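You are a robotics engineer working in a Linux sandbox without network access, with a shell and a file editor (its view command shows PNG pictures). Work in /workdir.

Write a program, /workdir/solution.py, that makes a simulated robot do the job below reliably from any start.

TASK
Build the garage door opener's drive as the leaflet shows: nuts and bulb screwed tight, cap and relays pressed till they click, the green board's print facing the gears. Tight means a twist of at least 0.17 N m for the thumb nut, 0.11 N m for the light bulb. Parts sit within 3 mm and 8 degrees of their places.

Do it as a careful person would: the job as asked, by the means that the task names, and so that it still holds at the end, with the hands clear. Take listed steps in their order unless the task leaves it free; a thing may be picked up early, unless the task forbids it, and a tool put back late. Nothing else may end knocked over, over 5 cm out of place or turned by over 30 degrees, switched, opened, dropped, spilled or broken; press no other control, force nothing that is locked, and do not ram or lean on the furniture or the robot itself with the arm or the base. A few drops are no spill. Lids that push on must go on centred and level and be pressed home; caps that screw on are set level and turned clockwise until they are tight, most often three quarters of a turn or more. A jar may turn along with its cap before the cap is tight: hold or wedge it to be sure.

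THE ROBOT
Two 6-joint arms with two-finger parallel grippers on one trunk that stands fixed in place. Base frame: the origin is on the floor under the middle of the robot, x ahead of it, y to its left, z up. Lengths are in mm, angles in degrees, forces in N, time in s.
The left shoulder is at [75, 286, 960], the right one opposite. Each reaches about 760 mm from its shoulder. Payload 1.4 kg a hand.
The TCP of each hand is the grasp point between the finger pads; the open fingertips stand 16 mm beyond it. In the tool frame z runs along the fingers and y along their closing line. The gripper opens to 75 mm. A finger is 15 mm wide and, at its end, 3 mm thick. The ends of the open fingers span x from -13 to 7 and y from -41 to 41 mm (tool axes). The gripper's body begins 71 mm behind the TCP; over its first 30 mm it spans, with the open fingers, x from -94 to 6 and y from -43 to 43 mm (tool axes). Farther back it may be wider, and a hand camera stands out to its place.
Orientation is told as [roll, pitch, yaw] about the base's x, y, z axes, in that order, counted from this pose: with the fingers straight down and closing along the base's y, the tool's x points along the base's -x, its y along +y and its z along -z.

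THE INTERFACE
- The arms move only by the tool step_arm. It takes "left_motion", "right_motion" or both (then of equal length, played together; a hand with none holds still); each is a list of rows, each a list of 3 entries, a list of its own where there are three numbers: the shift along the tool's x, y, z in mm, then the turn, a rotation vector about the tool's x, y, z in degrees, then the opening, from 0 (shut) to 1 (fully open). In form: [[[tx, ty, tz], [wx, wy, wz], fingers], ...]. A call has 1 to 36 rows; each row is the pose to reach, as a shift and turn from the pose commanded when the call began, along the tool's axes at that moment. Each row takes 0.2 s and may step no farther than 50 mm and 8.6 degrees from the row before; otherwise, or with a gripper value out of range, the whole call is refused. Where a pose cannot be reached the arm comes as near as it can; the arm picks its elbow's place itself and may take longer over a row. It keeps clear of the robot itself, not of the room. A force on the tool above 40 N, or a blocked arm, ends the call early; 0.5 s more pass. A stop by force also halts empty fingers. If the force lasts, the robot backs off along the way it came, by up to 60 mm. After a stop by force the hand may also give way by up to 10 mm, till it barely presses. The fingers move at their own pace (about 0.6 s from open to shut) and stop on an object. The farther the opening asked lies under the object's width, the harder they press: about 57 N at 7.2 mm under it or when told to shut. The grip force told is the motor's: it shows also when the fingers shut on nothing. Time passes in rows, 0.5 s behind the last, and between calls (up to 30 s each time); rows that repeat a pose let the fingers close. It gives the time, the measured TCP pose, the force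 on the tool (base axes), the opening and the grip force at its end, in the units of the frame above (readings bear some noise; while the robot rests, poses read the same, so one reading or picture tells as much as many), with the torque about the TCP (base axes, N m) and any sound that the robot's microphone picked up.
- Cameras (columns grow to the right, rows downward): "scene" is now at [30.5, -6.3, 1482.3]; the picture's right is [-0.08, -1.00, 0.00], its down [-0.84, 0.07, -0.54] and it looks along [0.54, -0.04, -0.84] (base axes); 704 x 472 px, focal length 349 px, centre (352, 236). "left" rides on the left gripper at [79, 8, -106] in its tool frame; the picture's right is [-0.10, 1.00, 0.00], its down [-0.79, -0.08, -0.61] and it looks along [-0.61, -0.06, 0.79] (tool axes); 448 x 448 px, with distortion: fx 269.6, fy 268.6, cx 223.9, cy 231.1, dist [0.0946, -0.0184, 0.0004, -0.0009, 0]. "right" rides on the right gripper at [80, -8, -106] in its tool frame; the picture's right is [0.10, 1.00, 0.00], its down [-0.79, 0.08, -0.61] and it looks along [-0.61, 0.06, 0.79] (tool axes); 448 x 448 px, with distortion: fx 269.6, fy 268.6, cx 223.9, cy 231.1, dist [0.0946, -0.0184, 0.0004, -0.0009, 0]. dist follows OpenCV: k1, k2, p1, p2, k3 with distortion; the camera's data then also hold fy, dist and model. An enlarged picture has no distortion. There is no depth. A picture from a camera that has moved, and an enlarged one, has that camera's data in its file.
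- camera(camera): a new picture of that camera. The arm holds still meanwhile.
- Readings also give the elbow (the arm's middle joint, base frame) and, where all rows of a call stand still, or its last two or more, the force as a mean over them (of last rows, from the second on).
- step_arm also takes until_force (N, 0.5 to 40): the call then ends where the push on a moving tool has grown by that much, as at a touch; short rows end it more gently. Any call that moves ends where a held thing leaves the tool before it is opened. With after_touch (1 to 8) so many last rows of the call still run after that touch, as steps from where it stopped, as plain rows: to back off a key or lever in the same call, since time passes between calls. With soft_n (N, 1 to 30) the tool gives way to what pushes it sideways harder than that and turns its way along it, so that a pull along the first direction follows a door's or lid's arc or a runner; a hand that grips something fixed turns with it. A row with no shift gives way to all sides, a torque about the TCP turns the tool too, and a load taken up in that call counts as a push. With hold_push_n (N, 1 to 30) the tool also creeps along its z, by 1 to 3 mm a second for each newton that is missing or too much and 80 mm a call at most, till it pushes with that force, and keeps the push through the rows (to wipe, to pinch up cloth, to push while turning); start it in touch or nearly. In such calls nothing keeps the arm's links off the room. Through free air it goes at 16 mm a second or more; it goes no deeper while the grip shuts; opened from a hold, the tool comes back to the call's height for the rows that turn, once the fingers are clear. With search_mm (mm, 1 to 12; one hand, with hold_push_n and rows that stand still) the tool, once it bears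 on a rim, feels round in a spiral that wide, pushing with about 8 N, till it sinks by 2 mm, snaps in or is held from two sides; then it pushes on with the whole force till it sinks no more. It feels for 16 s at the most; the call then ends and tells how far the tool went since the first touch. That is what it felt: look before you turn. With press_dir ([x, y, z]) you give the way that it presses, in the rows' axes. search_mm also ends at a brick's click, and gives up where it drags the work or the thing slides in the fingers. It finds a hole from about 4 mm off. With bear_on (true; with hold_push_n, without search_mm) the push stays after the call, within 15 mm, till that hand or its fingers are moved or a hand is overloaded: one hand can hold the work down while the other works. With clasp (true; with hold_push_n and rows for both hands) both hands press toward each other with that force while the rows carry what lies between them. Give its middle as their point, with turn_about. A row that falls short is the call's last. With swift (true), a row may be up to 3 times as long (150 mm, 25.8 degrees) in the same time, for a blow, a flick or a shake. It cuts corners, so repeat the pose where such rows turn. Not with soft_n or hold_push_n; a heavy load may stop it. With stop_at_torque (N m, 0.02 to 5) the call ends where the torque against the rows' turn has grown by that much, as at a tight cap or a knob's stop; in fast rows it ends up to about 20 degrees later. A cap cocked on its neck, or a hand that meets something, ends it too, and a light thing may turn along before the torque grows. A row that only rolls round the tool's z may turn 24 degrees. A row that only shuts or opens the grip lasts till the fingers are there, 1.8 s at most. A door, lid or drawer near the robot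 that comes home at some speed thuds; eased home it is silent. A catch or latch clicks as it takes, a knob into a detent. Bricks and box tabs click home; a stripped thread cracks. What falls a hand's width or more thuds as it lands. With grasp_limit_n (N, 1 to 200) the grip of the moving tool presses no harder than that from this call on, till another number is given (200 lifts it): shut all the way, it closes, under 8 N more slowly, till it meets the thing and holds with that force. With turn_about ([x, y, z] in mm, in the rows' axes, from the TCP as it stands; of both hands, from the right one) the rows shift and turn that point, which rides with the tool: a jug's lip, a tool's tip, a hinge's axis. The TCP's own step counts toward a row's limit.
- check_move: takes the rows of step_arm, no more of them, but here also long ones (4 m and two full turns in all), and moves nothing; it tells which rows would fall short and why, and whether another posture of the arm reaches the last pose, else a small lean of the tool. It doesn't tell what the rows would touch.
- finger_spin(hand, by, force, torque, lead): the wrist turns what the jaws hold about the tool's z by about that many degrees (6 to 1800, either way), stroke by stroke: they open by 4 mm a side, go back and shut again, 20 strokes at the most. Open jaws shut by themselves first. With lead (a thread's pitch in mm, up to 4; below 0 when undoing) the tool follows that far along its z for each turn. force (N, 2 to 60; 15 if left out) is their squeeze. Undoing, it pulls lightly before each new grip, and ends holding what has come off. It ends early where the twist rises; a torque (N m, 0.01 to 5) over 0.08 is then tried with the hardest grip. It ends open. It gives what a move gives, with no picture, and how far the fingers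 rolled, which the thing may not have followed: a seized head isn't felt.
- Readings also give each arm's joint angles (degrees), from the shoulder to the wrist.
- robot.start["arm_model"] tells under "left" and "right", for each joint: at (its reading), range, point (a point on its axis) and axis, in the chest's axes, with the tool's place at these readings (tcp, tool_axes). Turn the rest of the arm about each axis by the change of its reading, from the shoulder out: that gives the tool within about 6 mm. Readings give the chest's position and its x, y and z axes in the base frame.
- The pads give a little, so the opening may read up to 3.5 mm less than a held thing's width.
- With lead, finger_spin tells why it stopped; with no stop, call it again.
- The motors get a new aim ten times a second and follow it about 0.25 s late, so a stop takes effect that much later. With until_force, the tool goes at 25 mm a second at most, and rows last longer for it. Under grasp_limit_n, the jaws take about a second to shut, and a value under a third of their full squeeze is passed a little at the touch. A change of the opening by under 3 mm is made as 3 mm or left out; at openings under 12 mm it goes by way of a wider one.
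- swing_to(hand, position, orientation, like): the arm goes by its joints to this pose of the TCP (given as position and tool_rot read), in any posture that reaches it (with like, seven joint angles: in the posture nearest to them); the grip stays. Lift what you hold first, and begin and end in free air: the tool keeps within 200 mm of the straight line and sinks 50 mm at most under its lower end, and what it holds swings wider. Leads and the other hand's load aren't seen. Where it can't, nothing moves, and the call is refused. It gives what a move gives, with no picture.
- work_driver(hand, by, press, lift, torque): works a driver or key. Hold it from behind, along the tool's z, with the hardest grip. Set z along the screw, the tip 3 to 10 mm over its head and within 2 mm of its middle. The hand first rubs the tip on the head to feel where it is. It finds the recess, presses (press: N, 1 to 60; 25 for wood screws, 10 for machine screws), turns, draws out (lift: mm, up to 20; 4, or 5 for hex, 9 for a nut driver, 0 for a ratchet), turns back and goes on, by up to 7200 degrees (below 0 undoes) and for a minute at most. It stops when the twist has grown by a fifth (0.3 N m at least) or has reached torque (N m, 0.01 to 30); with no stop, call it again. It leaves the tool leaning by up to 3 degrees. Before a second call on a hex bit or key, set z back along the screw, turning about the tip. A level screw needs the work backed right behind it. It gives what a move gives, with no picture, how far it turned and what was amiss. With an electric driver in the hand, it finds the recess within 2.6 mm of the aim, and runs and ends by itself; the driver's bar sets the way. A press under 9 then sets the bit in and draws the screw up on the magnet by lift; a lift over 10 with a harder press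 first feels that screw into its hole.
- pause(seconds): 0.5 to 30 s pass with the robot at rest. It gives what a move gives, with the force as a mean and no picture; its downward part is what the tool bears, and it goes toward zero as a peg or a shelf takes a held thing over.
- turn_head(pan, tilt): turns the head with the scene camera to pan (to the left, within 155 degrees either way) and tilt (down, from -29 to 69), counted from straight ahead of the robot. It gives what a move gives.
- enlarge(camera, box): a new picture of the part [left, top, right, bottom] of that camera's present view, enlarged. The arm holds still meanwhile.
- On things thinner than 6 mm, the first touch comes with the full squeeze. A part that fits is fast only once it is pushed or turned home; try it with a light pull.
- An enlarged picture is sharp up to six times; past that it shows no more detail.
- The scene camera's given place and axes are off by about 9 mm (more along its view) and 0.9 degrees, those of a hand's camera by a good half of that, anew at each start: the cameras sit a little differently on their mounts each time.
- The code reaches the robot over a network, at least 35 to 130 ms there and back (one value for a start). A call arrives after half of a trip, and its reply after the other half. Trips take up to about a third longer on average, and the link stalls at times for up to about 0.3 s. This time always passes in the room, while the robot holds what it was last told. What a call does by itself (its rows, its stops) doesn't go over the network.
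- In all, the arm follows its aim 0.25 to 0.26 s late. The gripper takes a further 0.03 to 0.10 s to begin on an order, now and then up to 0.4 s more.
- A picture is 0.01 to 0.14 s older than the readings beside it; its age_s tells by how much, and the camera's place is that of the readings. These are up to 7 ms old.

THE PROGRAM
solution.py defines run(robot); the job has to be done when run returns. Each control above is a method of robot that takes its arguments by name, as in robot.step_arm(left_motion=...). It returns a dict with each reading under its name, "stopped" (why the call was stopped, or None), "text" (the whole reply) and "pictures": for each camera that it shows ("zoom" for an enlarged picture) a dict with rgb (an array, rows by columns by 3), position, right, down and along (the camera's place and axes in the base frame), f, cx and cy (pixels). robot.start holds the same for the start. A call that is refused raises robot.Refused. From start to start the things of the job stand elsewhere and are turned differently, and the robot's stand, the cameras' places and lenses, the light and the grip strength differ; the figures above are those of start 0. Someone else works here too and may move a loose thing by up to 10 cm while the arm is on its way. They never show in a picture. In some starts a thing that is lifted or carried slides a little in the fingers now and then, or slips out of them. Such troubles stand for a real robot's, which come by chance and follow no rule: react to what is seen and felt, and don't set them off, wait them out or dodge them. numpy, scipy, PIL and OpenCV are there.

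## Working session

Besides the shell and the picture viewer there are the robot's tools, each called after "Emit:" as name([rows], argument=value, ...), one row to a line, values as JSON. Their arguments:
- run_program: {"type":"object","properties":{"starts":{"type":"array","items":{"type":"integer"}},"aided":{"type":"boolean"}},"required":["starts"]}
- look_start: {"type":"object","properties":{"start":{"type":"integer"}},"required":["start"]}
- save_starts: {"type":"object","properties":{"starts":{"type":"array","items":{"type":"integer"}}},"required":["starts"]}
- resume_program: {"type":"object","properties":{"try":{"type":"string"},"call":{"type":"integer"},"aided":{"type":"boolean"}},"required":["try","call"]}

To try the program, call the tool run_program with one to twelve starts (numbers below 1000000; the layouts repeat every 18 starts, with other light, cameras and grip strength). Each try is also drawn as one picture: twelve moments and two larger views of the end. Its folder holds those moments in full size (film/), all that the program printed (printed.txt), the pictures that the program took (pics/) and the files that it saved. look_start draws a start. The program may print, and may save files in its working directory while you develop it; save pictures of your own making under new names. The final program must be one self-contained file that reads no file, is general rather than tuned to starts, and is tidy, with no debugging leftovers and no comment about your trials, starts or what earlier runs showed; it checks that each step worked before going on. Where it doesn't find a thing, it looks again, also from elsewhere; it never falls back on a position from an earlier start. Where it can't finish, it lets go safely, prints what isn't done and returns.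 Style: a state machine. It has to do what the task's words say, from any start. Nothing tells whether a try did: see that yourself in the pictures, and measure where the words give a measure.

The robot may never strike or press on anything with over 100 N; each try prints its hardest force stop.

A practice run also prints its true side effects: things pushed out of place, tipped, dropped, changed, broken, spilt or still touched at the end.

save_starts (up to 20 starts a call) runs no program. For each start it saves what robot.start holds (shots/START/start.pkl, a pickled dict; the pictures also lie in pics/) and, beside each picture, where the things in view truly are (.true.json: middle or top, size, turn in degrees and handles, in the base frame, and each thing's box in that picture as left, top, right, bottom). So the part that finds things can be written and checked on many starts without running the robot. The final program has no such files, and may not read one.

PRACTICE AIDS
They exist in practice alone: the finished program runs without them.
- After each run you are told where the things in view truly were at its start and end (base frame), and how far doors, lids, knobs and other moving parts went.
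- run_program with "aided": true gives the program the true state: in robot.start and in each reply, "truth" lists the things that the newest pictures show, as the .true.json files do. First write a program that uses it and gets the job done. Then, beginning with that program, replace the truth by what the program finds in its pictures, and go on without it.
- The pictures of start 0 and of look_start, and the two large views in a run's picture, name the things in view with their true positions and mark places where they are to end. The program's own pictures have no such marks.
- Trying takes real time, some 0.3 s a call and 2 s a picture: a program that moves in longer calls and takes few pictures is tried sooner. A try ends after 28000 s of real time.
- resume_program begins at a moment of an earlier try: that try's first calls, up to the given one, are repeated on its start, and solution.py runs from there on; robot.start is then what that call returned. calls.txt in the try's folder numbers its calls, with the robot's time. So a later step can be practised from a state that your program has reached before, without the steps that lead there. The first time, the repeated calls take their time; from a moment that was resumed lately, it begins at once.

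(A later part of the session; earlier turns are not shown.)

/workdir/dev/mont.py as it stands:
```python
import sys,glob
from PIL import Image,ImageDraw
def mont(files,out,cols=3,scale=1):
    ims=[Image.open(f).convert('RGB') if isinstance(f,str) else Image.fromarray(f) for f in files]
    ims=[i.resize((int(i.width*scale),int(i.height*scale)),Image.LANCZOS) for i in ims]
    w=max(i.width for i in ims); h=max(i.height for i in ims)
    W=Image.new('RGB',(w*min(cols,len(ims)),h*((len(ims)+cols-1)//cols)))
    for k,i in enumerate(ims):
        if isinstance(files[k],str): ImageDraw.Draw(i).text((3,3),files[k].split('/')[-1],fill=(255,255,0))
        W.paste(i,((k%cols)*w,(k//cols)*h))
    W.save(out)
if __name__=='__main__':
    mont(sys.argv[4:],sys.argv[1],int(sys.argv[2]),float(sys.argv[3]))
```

View /tmp/a.png

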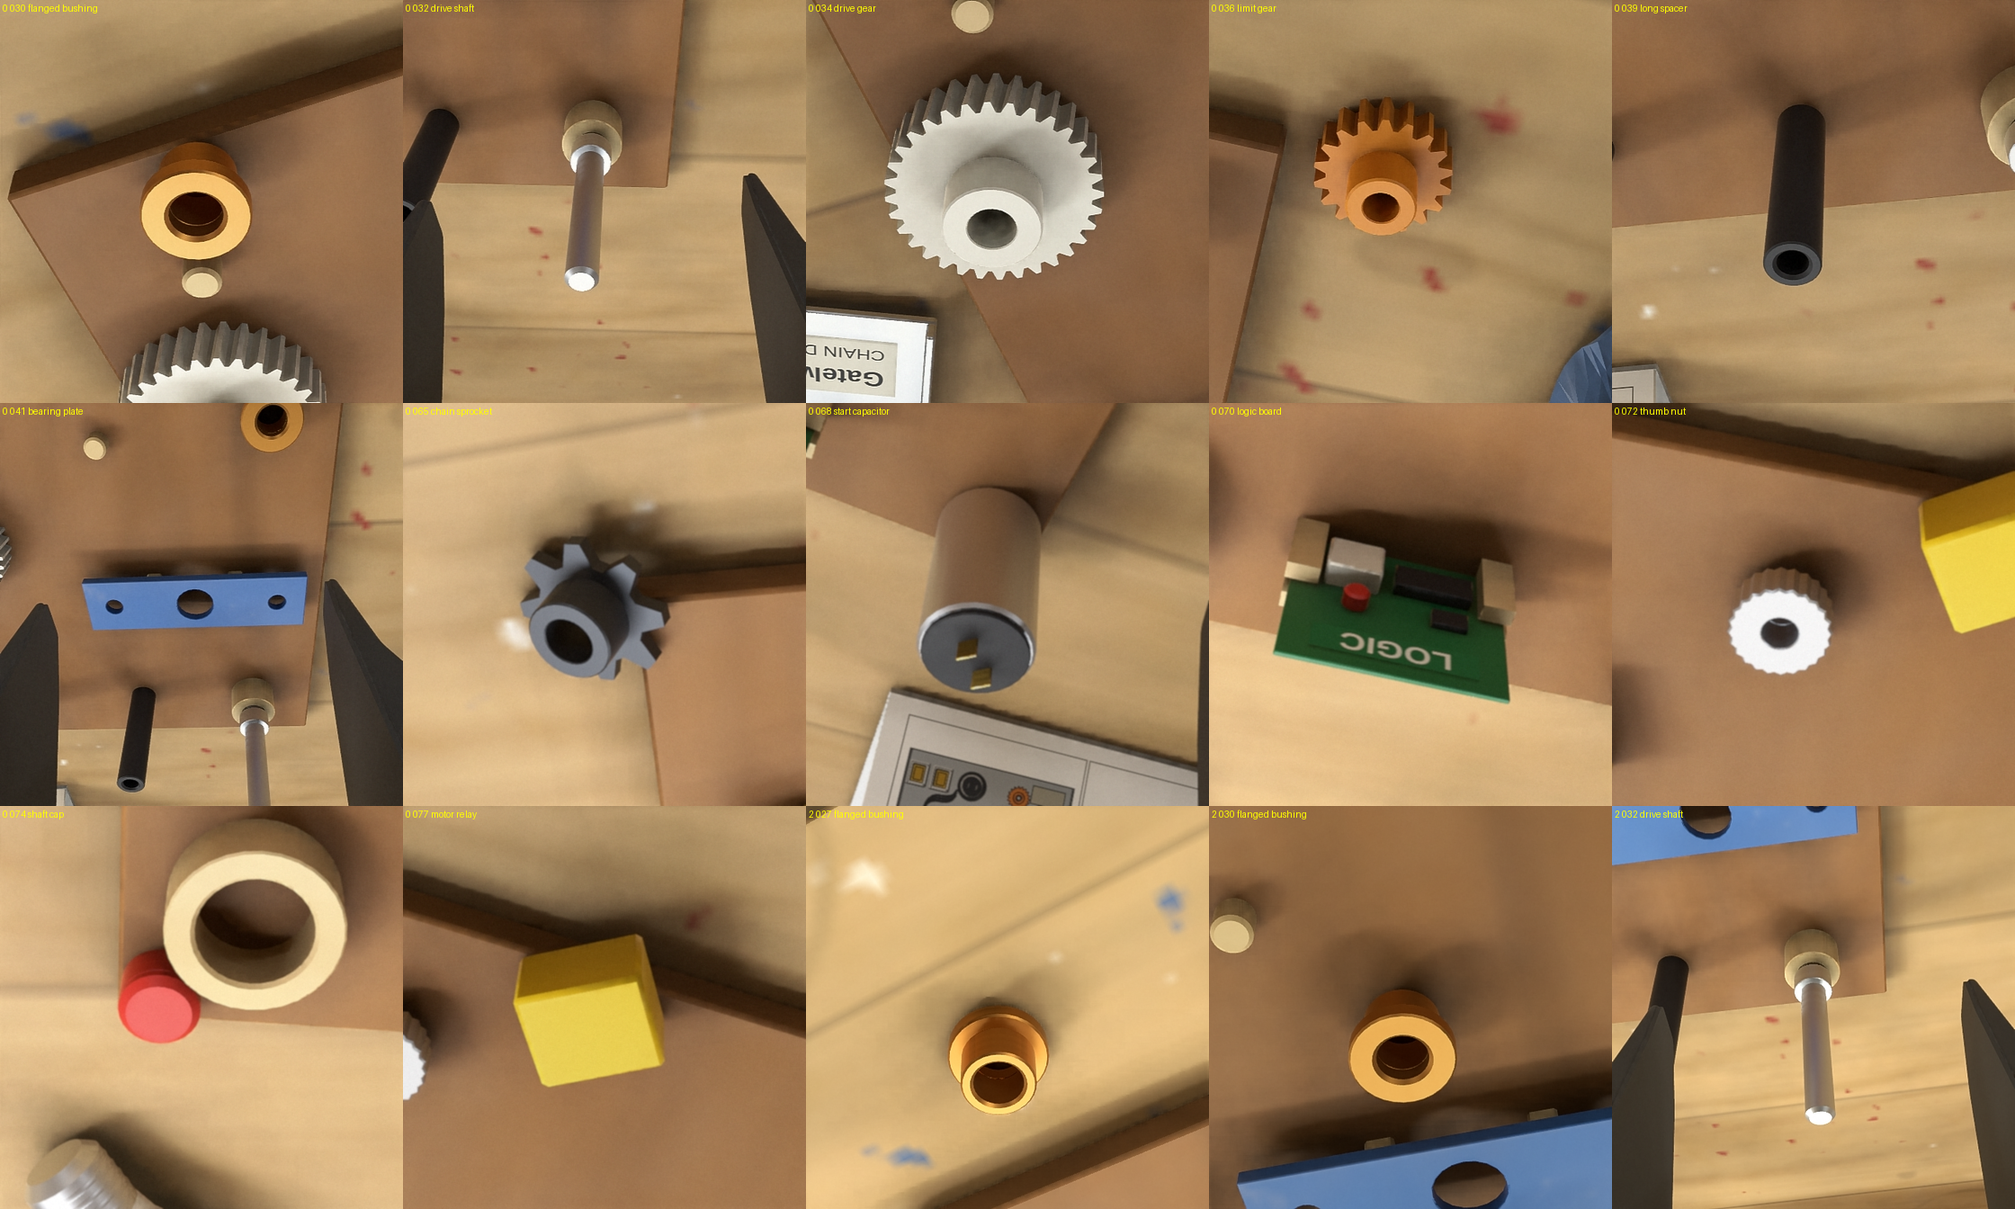

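View /tmp/b.png

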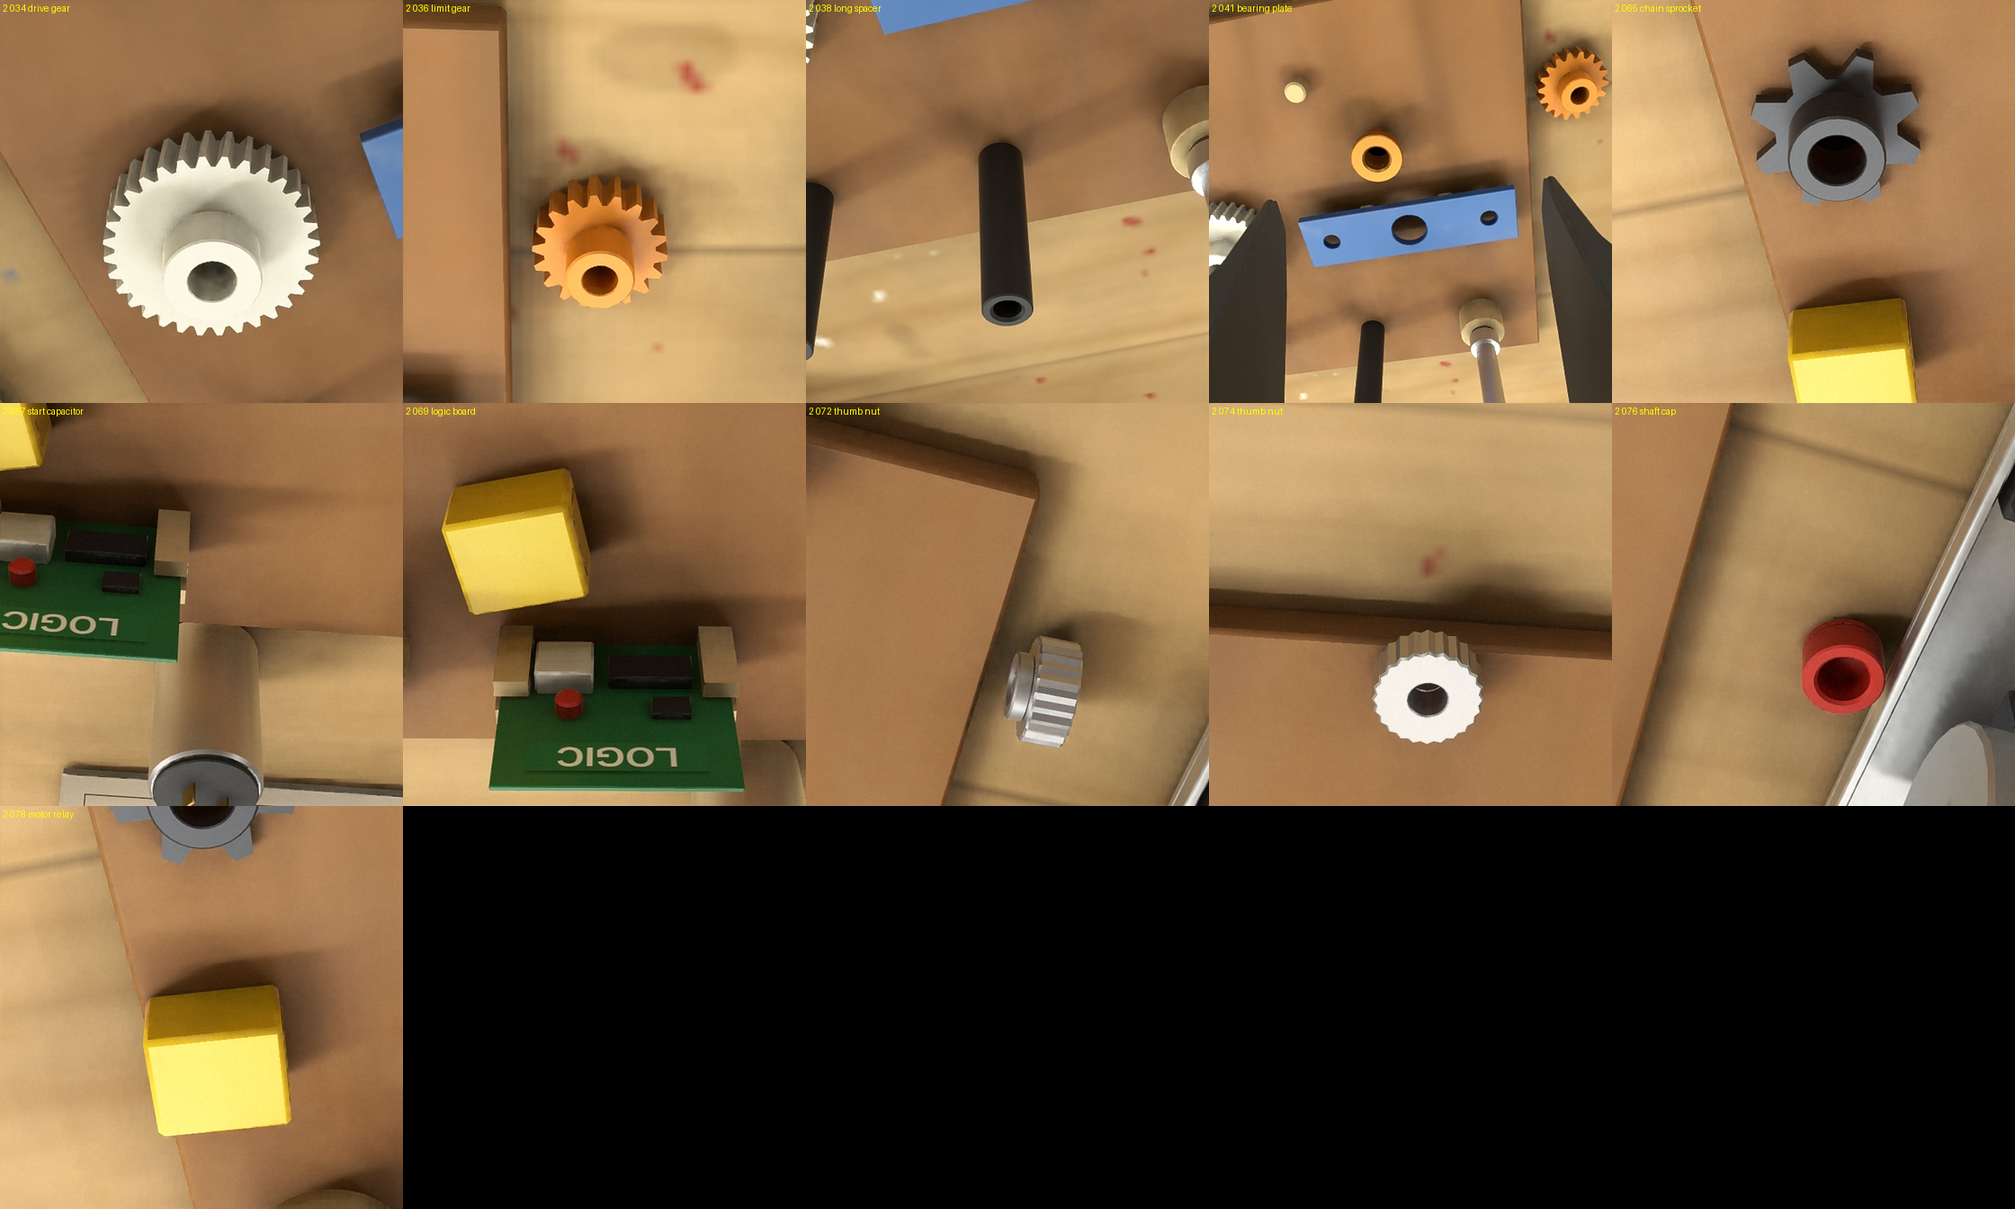

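```bash
mkdir -p /workdir/src; cd /workdir; cat runs/006_start0/pics/009_zoom.json; echo; cat > src/a_geometry.py <<'EOF'
# ---------------------------------------------------------------------------------------------
# Geometry: poses are 4 x 4 matrices, lengths are in mm and angles in degrees
# ---------------------------------------------------------------------------------------------
EX, EY, EZ = np.eye(3)
DEG = np.pi / 180
FINGERS_DOWN = np.diag([-1.0, 1.0, -1.0])


def unit(v):
    v = np.asarray(v, float)
    return v / np.maximum(np.linalg.norm(v, axis=-1, keepdims=True), 1e-9)


def cross(a, b):
    a, b = np.asarray(a, float), np.asarray(b, float)
    return a[..., [1, 2, 0]] * b[..., [2, 0, 1]] - a[..., [2, 0, 1]] * b[..., [1, 2, 0]]


def rot(vector):
    """The rotation matrix of a rotation vector."""
    return cv2.Rodrigues(np.asarray(vector, float) * DEG)[0]


def rotvec(R):
    """The rotation vector of a rotation matrix."""
    skew = np.array([R[2, 1] - R[1, 2], R[0, 2] - R[2, 0], R[1, 0] - R[0, 1]]) / 2
    sine, cosine = np.linalg.norm(skew), (np.trace(R[:3, :3]) - 1) / 2
    if cosine < -0.99:
        return cv2.Rodrigues(np.ascontiguousarray(R[:3, :3]))[0].ravel() / DEG
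    return unit(skew) * np.arctan2(sine, cosine) / DEG


def pose(R=None, at=(0, 0, 0)):
    T = np.eye(4)
    if R is not None:
        T[:3, :3] = R
    T[:3, 3] = at
    return T


def inv(T):
    return pose(T[:3, :3].T, -T[:3, :3].T @ T[:3, 3])


def apply(T, points):
    return np.asarray(points, float) @ T[:3, :3].T + T[:3, 3]


def shifted(T, by):
    return pose(T[:3, :3], T[:3, 3] + by)


def turned(T, vector, about):
    """T turned about a point; the vector and the point are in T's parent frame."""
    R = rot(vector)
    return pose(R, about - R @ about) @ T


def nudged(T, step):
    """T shifted by step[:3] and turned about its own origin by step[3:], in its parent's axes."""
    return pose(rot(step[3:]) @ T[:3, :3], T[:3, 3] + step[:3])


def difference(A, B):
    """The step that nudges B to A."""
    return np.r_[A[:3, 3] - B[:3, 3], rotvec(A[:3, :3] @ B[:3, :3].T)]


def angle(a, b):
    return np.arccos(np.clip(unit(a) @ unit(b), -1, 1)) / DEG


def arc(a, b):
    """The shortest rotation vector that takes direction a to direction b."""
    axis = cross(a, b)
    if np.linalg.norm(axis) < 1e-6:
        axis = cross(a, EX if abs(unit(a)[0]) < 0.9 else EY)
    return unit(axis) * angle(a, b)


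def heading(v):
    return np.arctan2(v[1], v[0]) / DEG


def level(bearing):
    """The horizontal unit vector of a heading."""
    return np.array([np.cos(bearing * DEG), np.sin(bearing * DEG), 0.0])


def wrap(degrees, period=360):
    return (degrees + period / 2) % period - period / 2


def aim(bearing, lean, roll=0.0):
    """Tool axes: fingers down with the camera behind, leant toward the bearing, then sideways."""
    return rot(EZ * bearing) @ rot(-EY * lean) @ rot(EX * roll) @ FINGERS_DOWN


def from_rpy(rpy):
    return rot(EZ * rpy[2]) @ rot(EY * rpy[1]) @ rot(EX * rpy[0]) @ FINGERS_DOWN
EOF
cat > src/b_shape.py <<'EOF'
# ---------------------------------------------------------------------------------------------
# Shapes: the edges that a camera can see of a thing, and the solids that hide or block others
# ---------------------------------------------------------------------------------------------
class Shape:
    def __init__(self, spacing=1.2):
        self.spacing = spacing
        self.edges = np.zeros((0, 7))     # point, tangent, weight
        self.flanks = np.zeros((0, 10))   # point on axis, axis, radius, slope, side, weight
        self.tubes = np.zeros((0, 9))     # foot, axis, length, outer and inner radius
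        self.boxes = np.zeros((0, 6))     # lowest and highest corner

    def path(self, points, weight=1.0, closed=False):
        points = np.array(points, float)
        for a, b in zip(points, np.roll(points, -1, 0) if closed else points[1:]):
            n = max(1, round(np.linalg.norm(b - a) / self.spacing))
            along = a + np.outer((np.arange(n) + 0.5) / n, b - a)
            self.edges = np.r_[self.edges, np.c_[along, np.tile(np.r_[unit(b - a), weight], (n, 1))]]
        return self

    def ring(self, centre, radius, axis=EZ, weight=1.0):
        n = max(14, round(2 * np.pi * radius / self.spacing))
        u = unit(cross(axis, EY))
        phi = np.arange(n)[:, None] * 2 * np.pi / n
        out = np.cos(phi) * u + np.sin(phi) * cross(axis, u)
        self.edges = np.r_[self.edges, np.c_[centre + radius * out, cross(axis, out), np.full(n, weight)]]
        return self

    def lathe(self, profile, at=(0, 0, 0), axis=EZ, bore=0.0, solid=True):
        """A turned body. The profile lists (radius, height, weight of the edge there), upward."""
        at = np.array(at, float)
        for r, h, weight in profile:
            if weight:
                self.ring(at + h * axis, r, axis, weight)
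        for (r0, h0, _), (r1, h1, _) in zip(profile, profile[1:]):
            if h1 <= h0:
                continue
            n = max(1, round((h1 - h0) / self.spacing))
            for t in (np.arange(n) + 0.5) / n:
                row = np.r_[at + (h0 + t * (h1 - h0)) * axis, axis, r0 + t * (r1 - r0), (r1 - r0) / (h1 - h0)]
                self.flanks = np.r_[self.flanks, [np.r_[row, 1, 1], np.r_[row, -1, 1]]]
            if solid:
                self.tube(at + h0 * axis, h1 - h0, min(r0, r1), bore, axis)
        return self

    def tube(self, foot, length, outer, inner=0.0, axis=EZ):
        self.tubes = np.r_[self.tubes, [np.r_[foot, axis, length, outer, inner]]]
        return self

    def box(self, low, high, weight=1.0):
        self.boxes = np.r_[self.boxes, [np.r_[low, high]]]
        if weight:
            corners = [(low[0], low[1]), (high[0], low[1]), (high[0], high[1]), (low[0], high[1])]
            for z in (low[2], high[2]):
                self.path([(*c, z) for c in corners], weight, closed=True)
            for c in corners:
                self.path([(*c, low[2]), (*c, high[2])], weight)
        return self

    def outline(self, eye):
        """Points, tangents and weights of all edges for an eye at this place, hidden or not."""
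        centre, axis, (radius, slope, side, weight) = self.flanks[:, :3], self.flanks[:, 3:6], self.flanks[:, 6:].T
        up = np.sum((eye - centre) * axis, 1)
        out = eye - centre - up[:, None] * axis
        cosine = (radius + slope * up) / np.maximum(np.linalg.norm(out, axis=1), 1e-6)
        out = unit(out)
        out = cosine[:, None] * out + (side * np.sqrt(np.maximum(1 - cosine ** 2, 0)))[:, None] * cross(axis, out)
        flank = np.c_[centre + radius[:, None] * out, unit(axis + slope[:, None] * out), weight * (abs(cosine) < 1)]
        return np.r_[self.edges, flank]

    def hides(self, points, eye, grow=-0.12):
        """Which points the solids, grown by so much, hide from the eye."""
        ray = (points - eye).astype(np.float32)
        end = (1 - 0.3 / np.linalg.norm(ray, axis=1))[:, None]
        hidden = np.zeros(len(points), bool)
        with np.errstate(divide='ignore', invalid='ignore'):
            if len(self.boxes):
                near, far = 0, end
                for k in range(3):
                    a = (self.boxes[:, k] - grow - eye[k]).astype(np.float32) / ray[:, k, None]
                    b = (self.boxes[:, k + 3] + grow - eye[k]).astype(np.float32) / ray[:, k, None]
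                    near, far = np.maximum(near, np.minimum(a, b)), np.minimum(far, np.maximum(a, b))
                hidden |= (near < far).any(1)
            if len(self.tubes):
                axis, (length, outer, inner) = self.tubes[:, 3:6], self.tubes[:, 6:].T
                start = eye - self.tubes[:, :3]
                height, climb = np.sum(start * axis, 1), ray @ axis.T
                start = start - height[:, None] * axis
                a, b = (-grow - height) / climb, (length + grow - height) / climb
                square = np.sum(ray ** 2, 1)[:, None] - climb ** 2
                middle = -(ray @ start.T) / square
                miss = np.sum(start ** 2, 1) - middle ** 2 * square
                half = np.sqrt(((outer + grow) ** 2 - miss) / square)
                near = np.maximum(np.maximum(np.minimum(a, b), middle - half), 0)
                far = np.minimum(np.minimum(np.maximum(a, b), middle + half), end)
                half = np.sqrt((np.where(inner > 0, inner - grow, 0) ** 2 - miss) / square)
                hidden |= ((near < far) & ~((near > middle - half) & (far < middle + half))).any(1)
        return hidden

    def distance(self, points):
        """How far each point is from the nearest solid; bores count as filled."""
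        best = np.full(len(points), 1e3)
        if len(self.boxes):
            out = np.maximum(self.boxes[:, :3] - points[:, None], points[:, None] - self.boxes[:, 3:])
            best = np.min(np.linalg.norm(np.maximum(out, 0), axis=2) + np.minimum(out.max(2), 0), 1)
        if len(self.tubes):
            axis, length, outer = self.tubes[:, 3:6], self.tubes[:, 6], self.tubes[:, 7]
            off = points[:, None] - self.tubes[:, :3]
            height = np.sum(off * axis, 2)
            side = np.sqrt(np.maximum(np.sum(off ** 2, 2) - height ** 2, 0)) - outer
            over = np.maximum(-height, height - length)
            gap = np.hypot(np.maximum(side, 0), np.maximum(over, 0)) + np.minimum(np.maximum(side, over), 0)
            best = np.minimum(best, gap.min(1))
        return best
EOF
cat > /tmp/t.py <<'EOF'
import numpy as np,cv2,json
from scipy.optimize import least_squares
exec(open('src/a_geometry.py').read())
np.set_printoptions(precision=1,suppress=True)
c=json.load(open('runs/003_start0/pics/010_zoom.json'))
Tc=pose(np.c_[c['right'],c['down'],c['along']],c['position'])
X=pose(rot(EZ*-117),[517,-11,740])
def proj(X,P):
    p=apply(inv(Tc)@X,P); return (p[...,:2]/p[...,2:]*c['f']+[c['cx'],c['cy']])*2.5
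P=np.array([[-125,-85,12],[125,-85,12],[125,85,12.]]);U=np.array([[66,690],[1187,1095],[1456,441]])
r=least_squares(lambda x:(proj(nudged(X,np.r_[x[:3],0,0,x[3]]),P)-U).ravel(),np.zeros(4)); print(r.x,r.fun); X=nudged(X,np.r_[r.x[:3],0,0,r.x[3]])
def at(u,z): return least_squares(lambda x:proj(X,np.r_[x,z])-u,np.zeros(2)).x
def post(b,t,z=5):
    p=at(b,z); r=least_squares(lambda h:proj(X,np.r_[p,h])-t,[50.]); return p,r.x,r.fun
print('floor z',post((1177,1104),(1180,1096),5),at((1177,1104),5),at((83,710),5))
for n,b,t in (('s1',(391,472),(341,214)),('s2',(762,598),(745,348)),('stub',(480,704),(456,555)),('stubsh',(480,704),(467,621)),('boss',(575,531),(570,487)),('cup',(793,815),(789,768)),('sock',(481,240),(467,160)),('wpost',(511,378),(494,242)),('wpost2',(537,385),(520,250)),('g1',(661,256),(652,196)),('g2',(900,345),(896,271)),('g2b',(925,353),(922,282)),('rel1',(908,932),(906,910)),('rel1b',(1034,974),(1036,955)),('rel2',(1064,987),(1064,962)),('rel2b',(1193,1031),(1196,1010)),('mot',(988,610),(988,585)),('mot2',(1215,683),(1218,655))): print(n,*post(b,t))
for n,u,z in [('label',u,5) for u in((198,594),(408,664),(358,764),(141,688))]+[('rel',u,19) for u in((919,903),(1022,938),(1077,813),(975,778),(1079,958),(1187,993),(1235,861),(1137,826))]+[('guide',u,35) for u in((652,196),(677,168),(699,174),(918,243),(938,250),(944,265))]+[('worm',u,50) for u in((535,252),(560,260),(718,311),(932,383))]+[('mot',u,50) for u in((1330,500),)]: print(n,at(u,z))
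EOF
python3 /tmp/t.py; python3 dev/mont.py /tmp/a.png 4 1 $(python3 -c "
import glob
F=sorted(glob.glob('runs/006_start2/pics/*zoom.png'))[3:]; G=sorted(glob.glob('runs/006_start9/pics/*zoom.png'))[3:]
print(*[F[i] for i in (1,3,7,9)],*[G[i] for i in (1,5,7,11)])")
```

```text
{"position": [390.3, 127.4, 981.9], "right": [0.5865, 0.8099, 0.0103], "down": [0.575, -0.4253, 0.6989], "along": [0.5704, -0.404, -0.7152], "f": 282.8, "cx": 223.3, "cy": 230.5, "age_s": 0.022}
[ 0.2  4.6 -5.3  0.3] [ 0.3  0.6 -1.  -0.1  0.8 -0.6]
floor z (array([123.1, -84.2]), array([8.7]), array([-2.2, -0.2])) [123.1 -84.2] [-122.7  -84.6]
s1 [-89.6  -5.4] [95.7] [-2.7  0.5]
s2 [-1.1 -5.2] [95.2] [-1.8  0.1]
stub [-45.7 -51.9] [61.7] [-3.9  0.7]
stubsh [-45.7 -51.9] [37.3] [-2.5  0.5]
boss [-45.7  -4.5] [21.8] [-1.2  0.2]
cup [ 26.2 -52. ] [24.2] [ 0.7 -0.1]
sock [-99.   59.8] [33.8] [ 1.2 -0.2]
wpost [-76.1  27.4] [53.8] [-4.2  0.7]
wpost2 [-69.9  27.8] [53.6] [-2.9  0.4]
g1 [-59.2  71. ] [26.9] [ 3.  -0.3]
g2 [ 0.6 68.1] [32.1] [ 2.4 -0.1]
g2b [ 6.6 68.2] [31.1] [ 2.1 -0. ]
rel1 [ 58.8 -68.4] [14.4] [ 1.5 -0. ]
rel1b [ 86.1 -67.8] [13.2] [-1.4 -0. ]
rel2 [ 92.9 -68.3] [15.8] [1.1 0. ]
rel2b [120.5 -67.8] [14.2] [-0.8 -0.1]
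mot [44.9 10.1] [14.8] [0.2 0. ]
mot2 [96.3 11.1] [16.2] [-0.3 -0. ]
label [-113.8  -49.6]
label [-64.2 -48.6]
label [-63.  -74.7]
label [-113.9  -75.2]
rel [ 61.4 -68.4]
rel [ 83.5 -68.1]
rel [ 83.3 -37.1]
rel [ 60.9 -37.2]
rel [ 95.7 -68. ]
rel [118.3 -67.3]
rel [116.9 -35.6]
rel [ 95.7 -35.4]
guide [-56.7  65. ]
guide [-54.8  74.2]
guide [-49.6  74.5]
guide [ 2.5 74.8]
guide [ 7.3 74.6]
guide [10.  71.3]
worm [-67.7  31.3]
worm [-61.9  31.3]
worm [-25.2  31.5]
worm [23.7 31.1]
mot [110.5  34.2]
```

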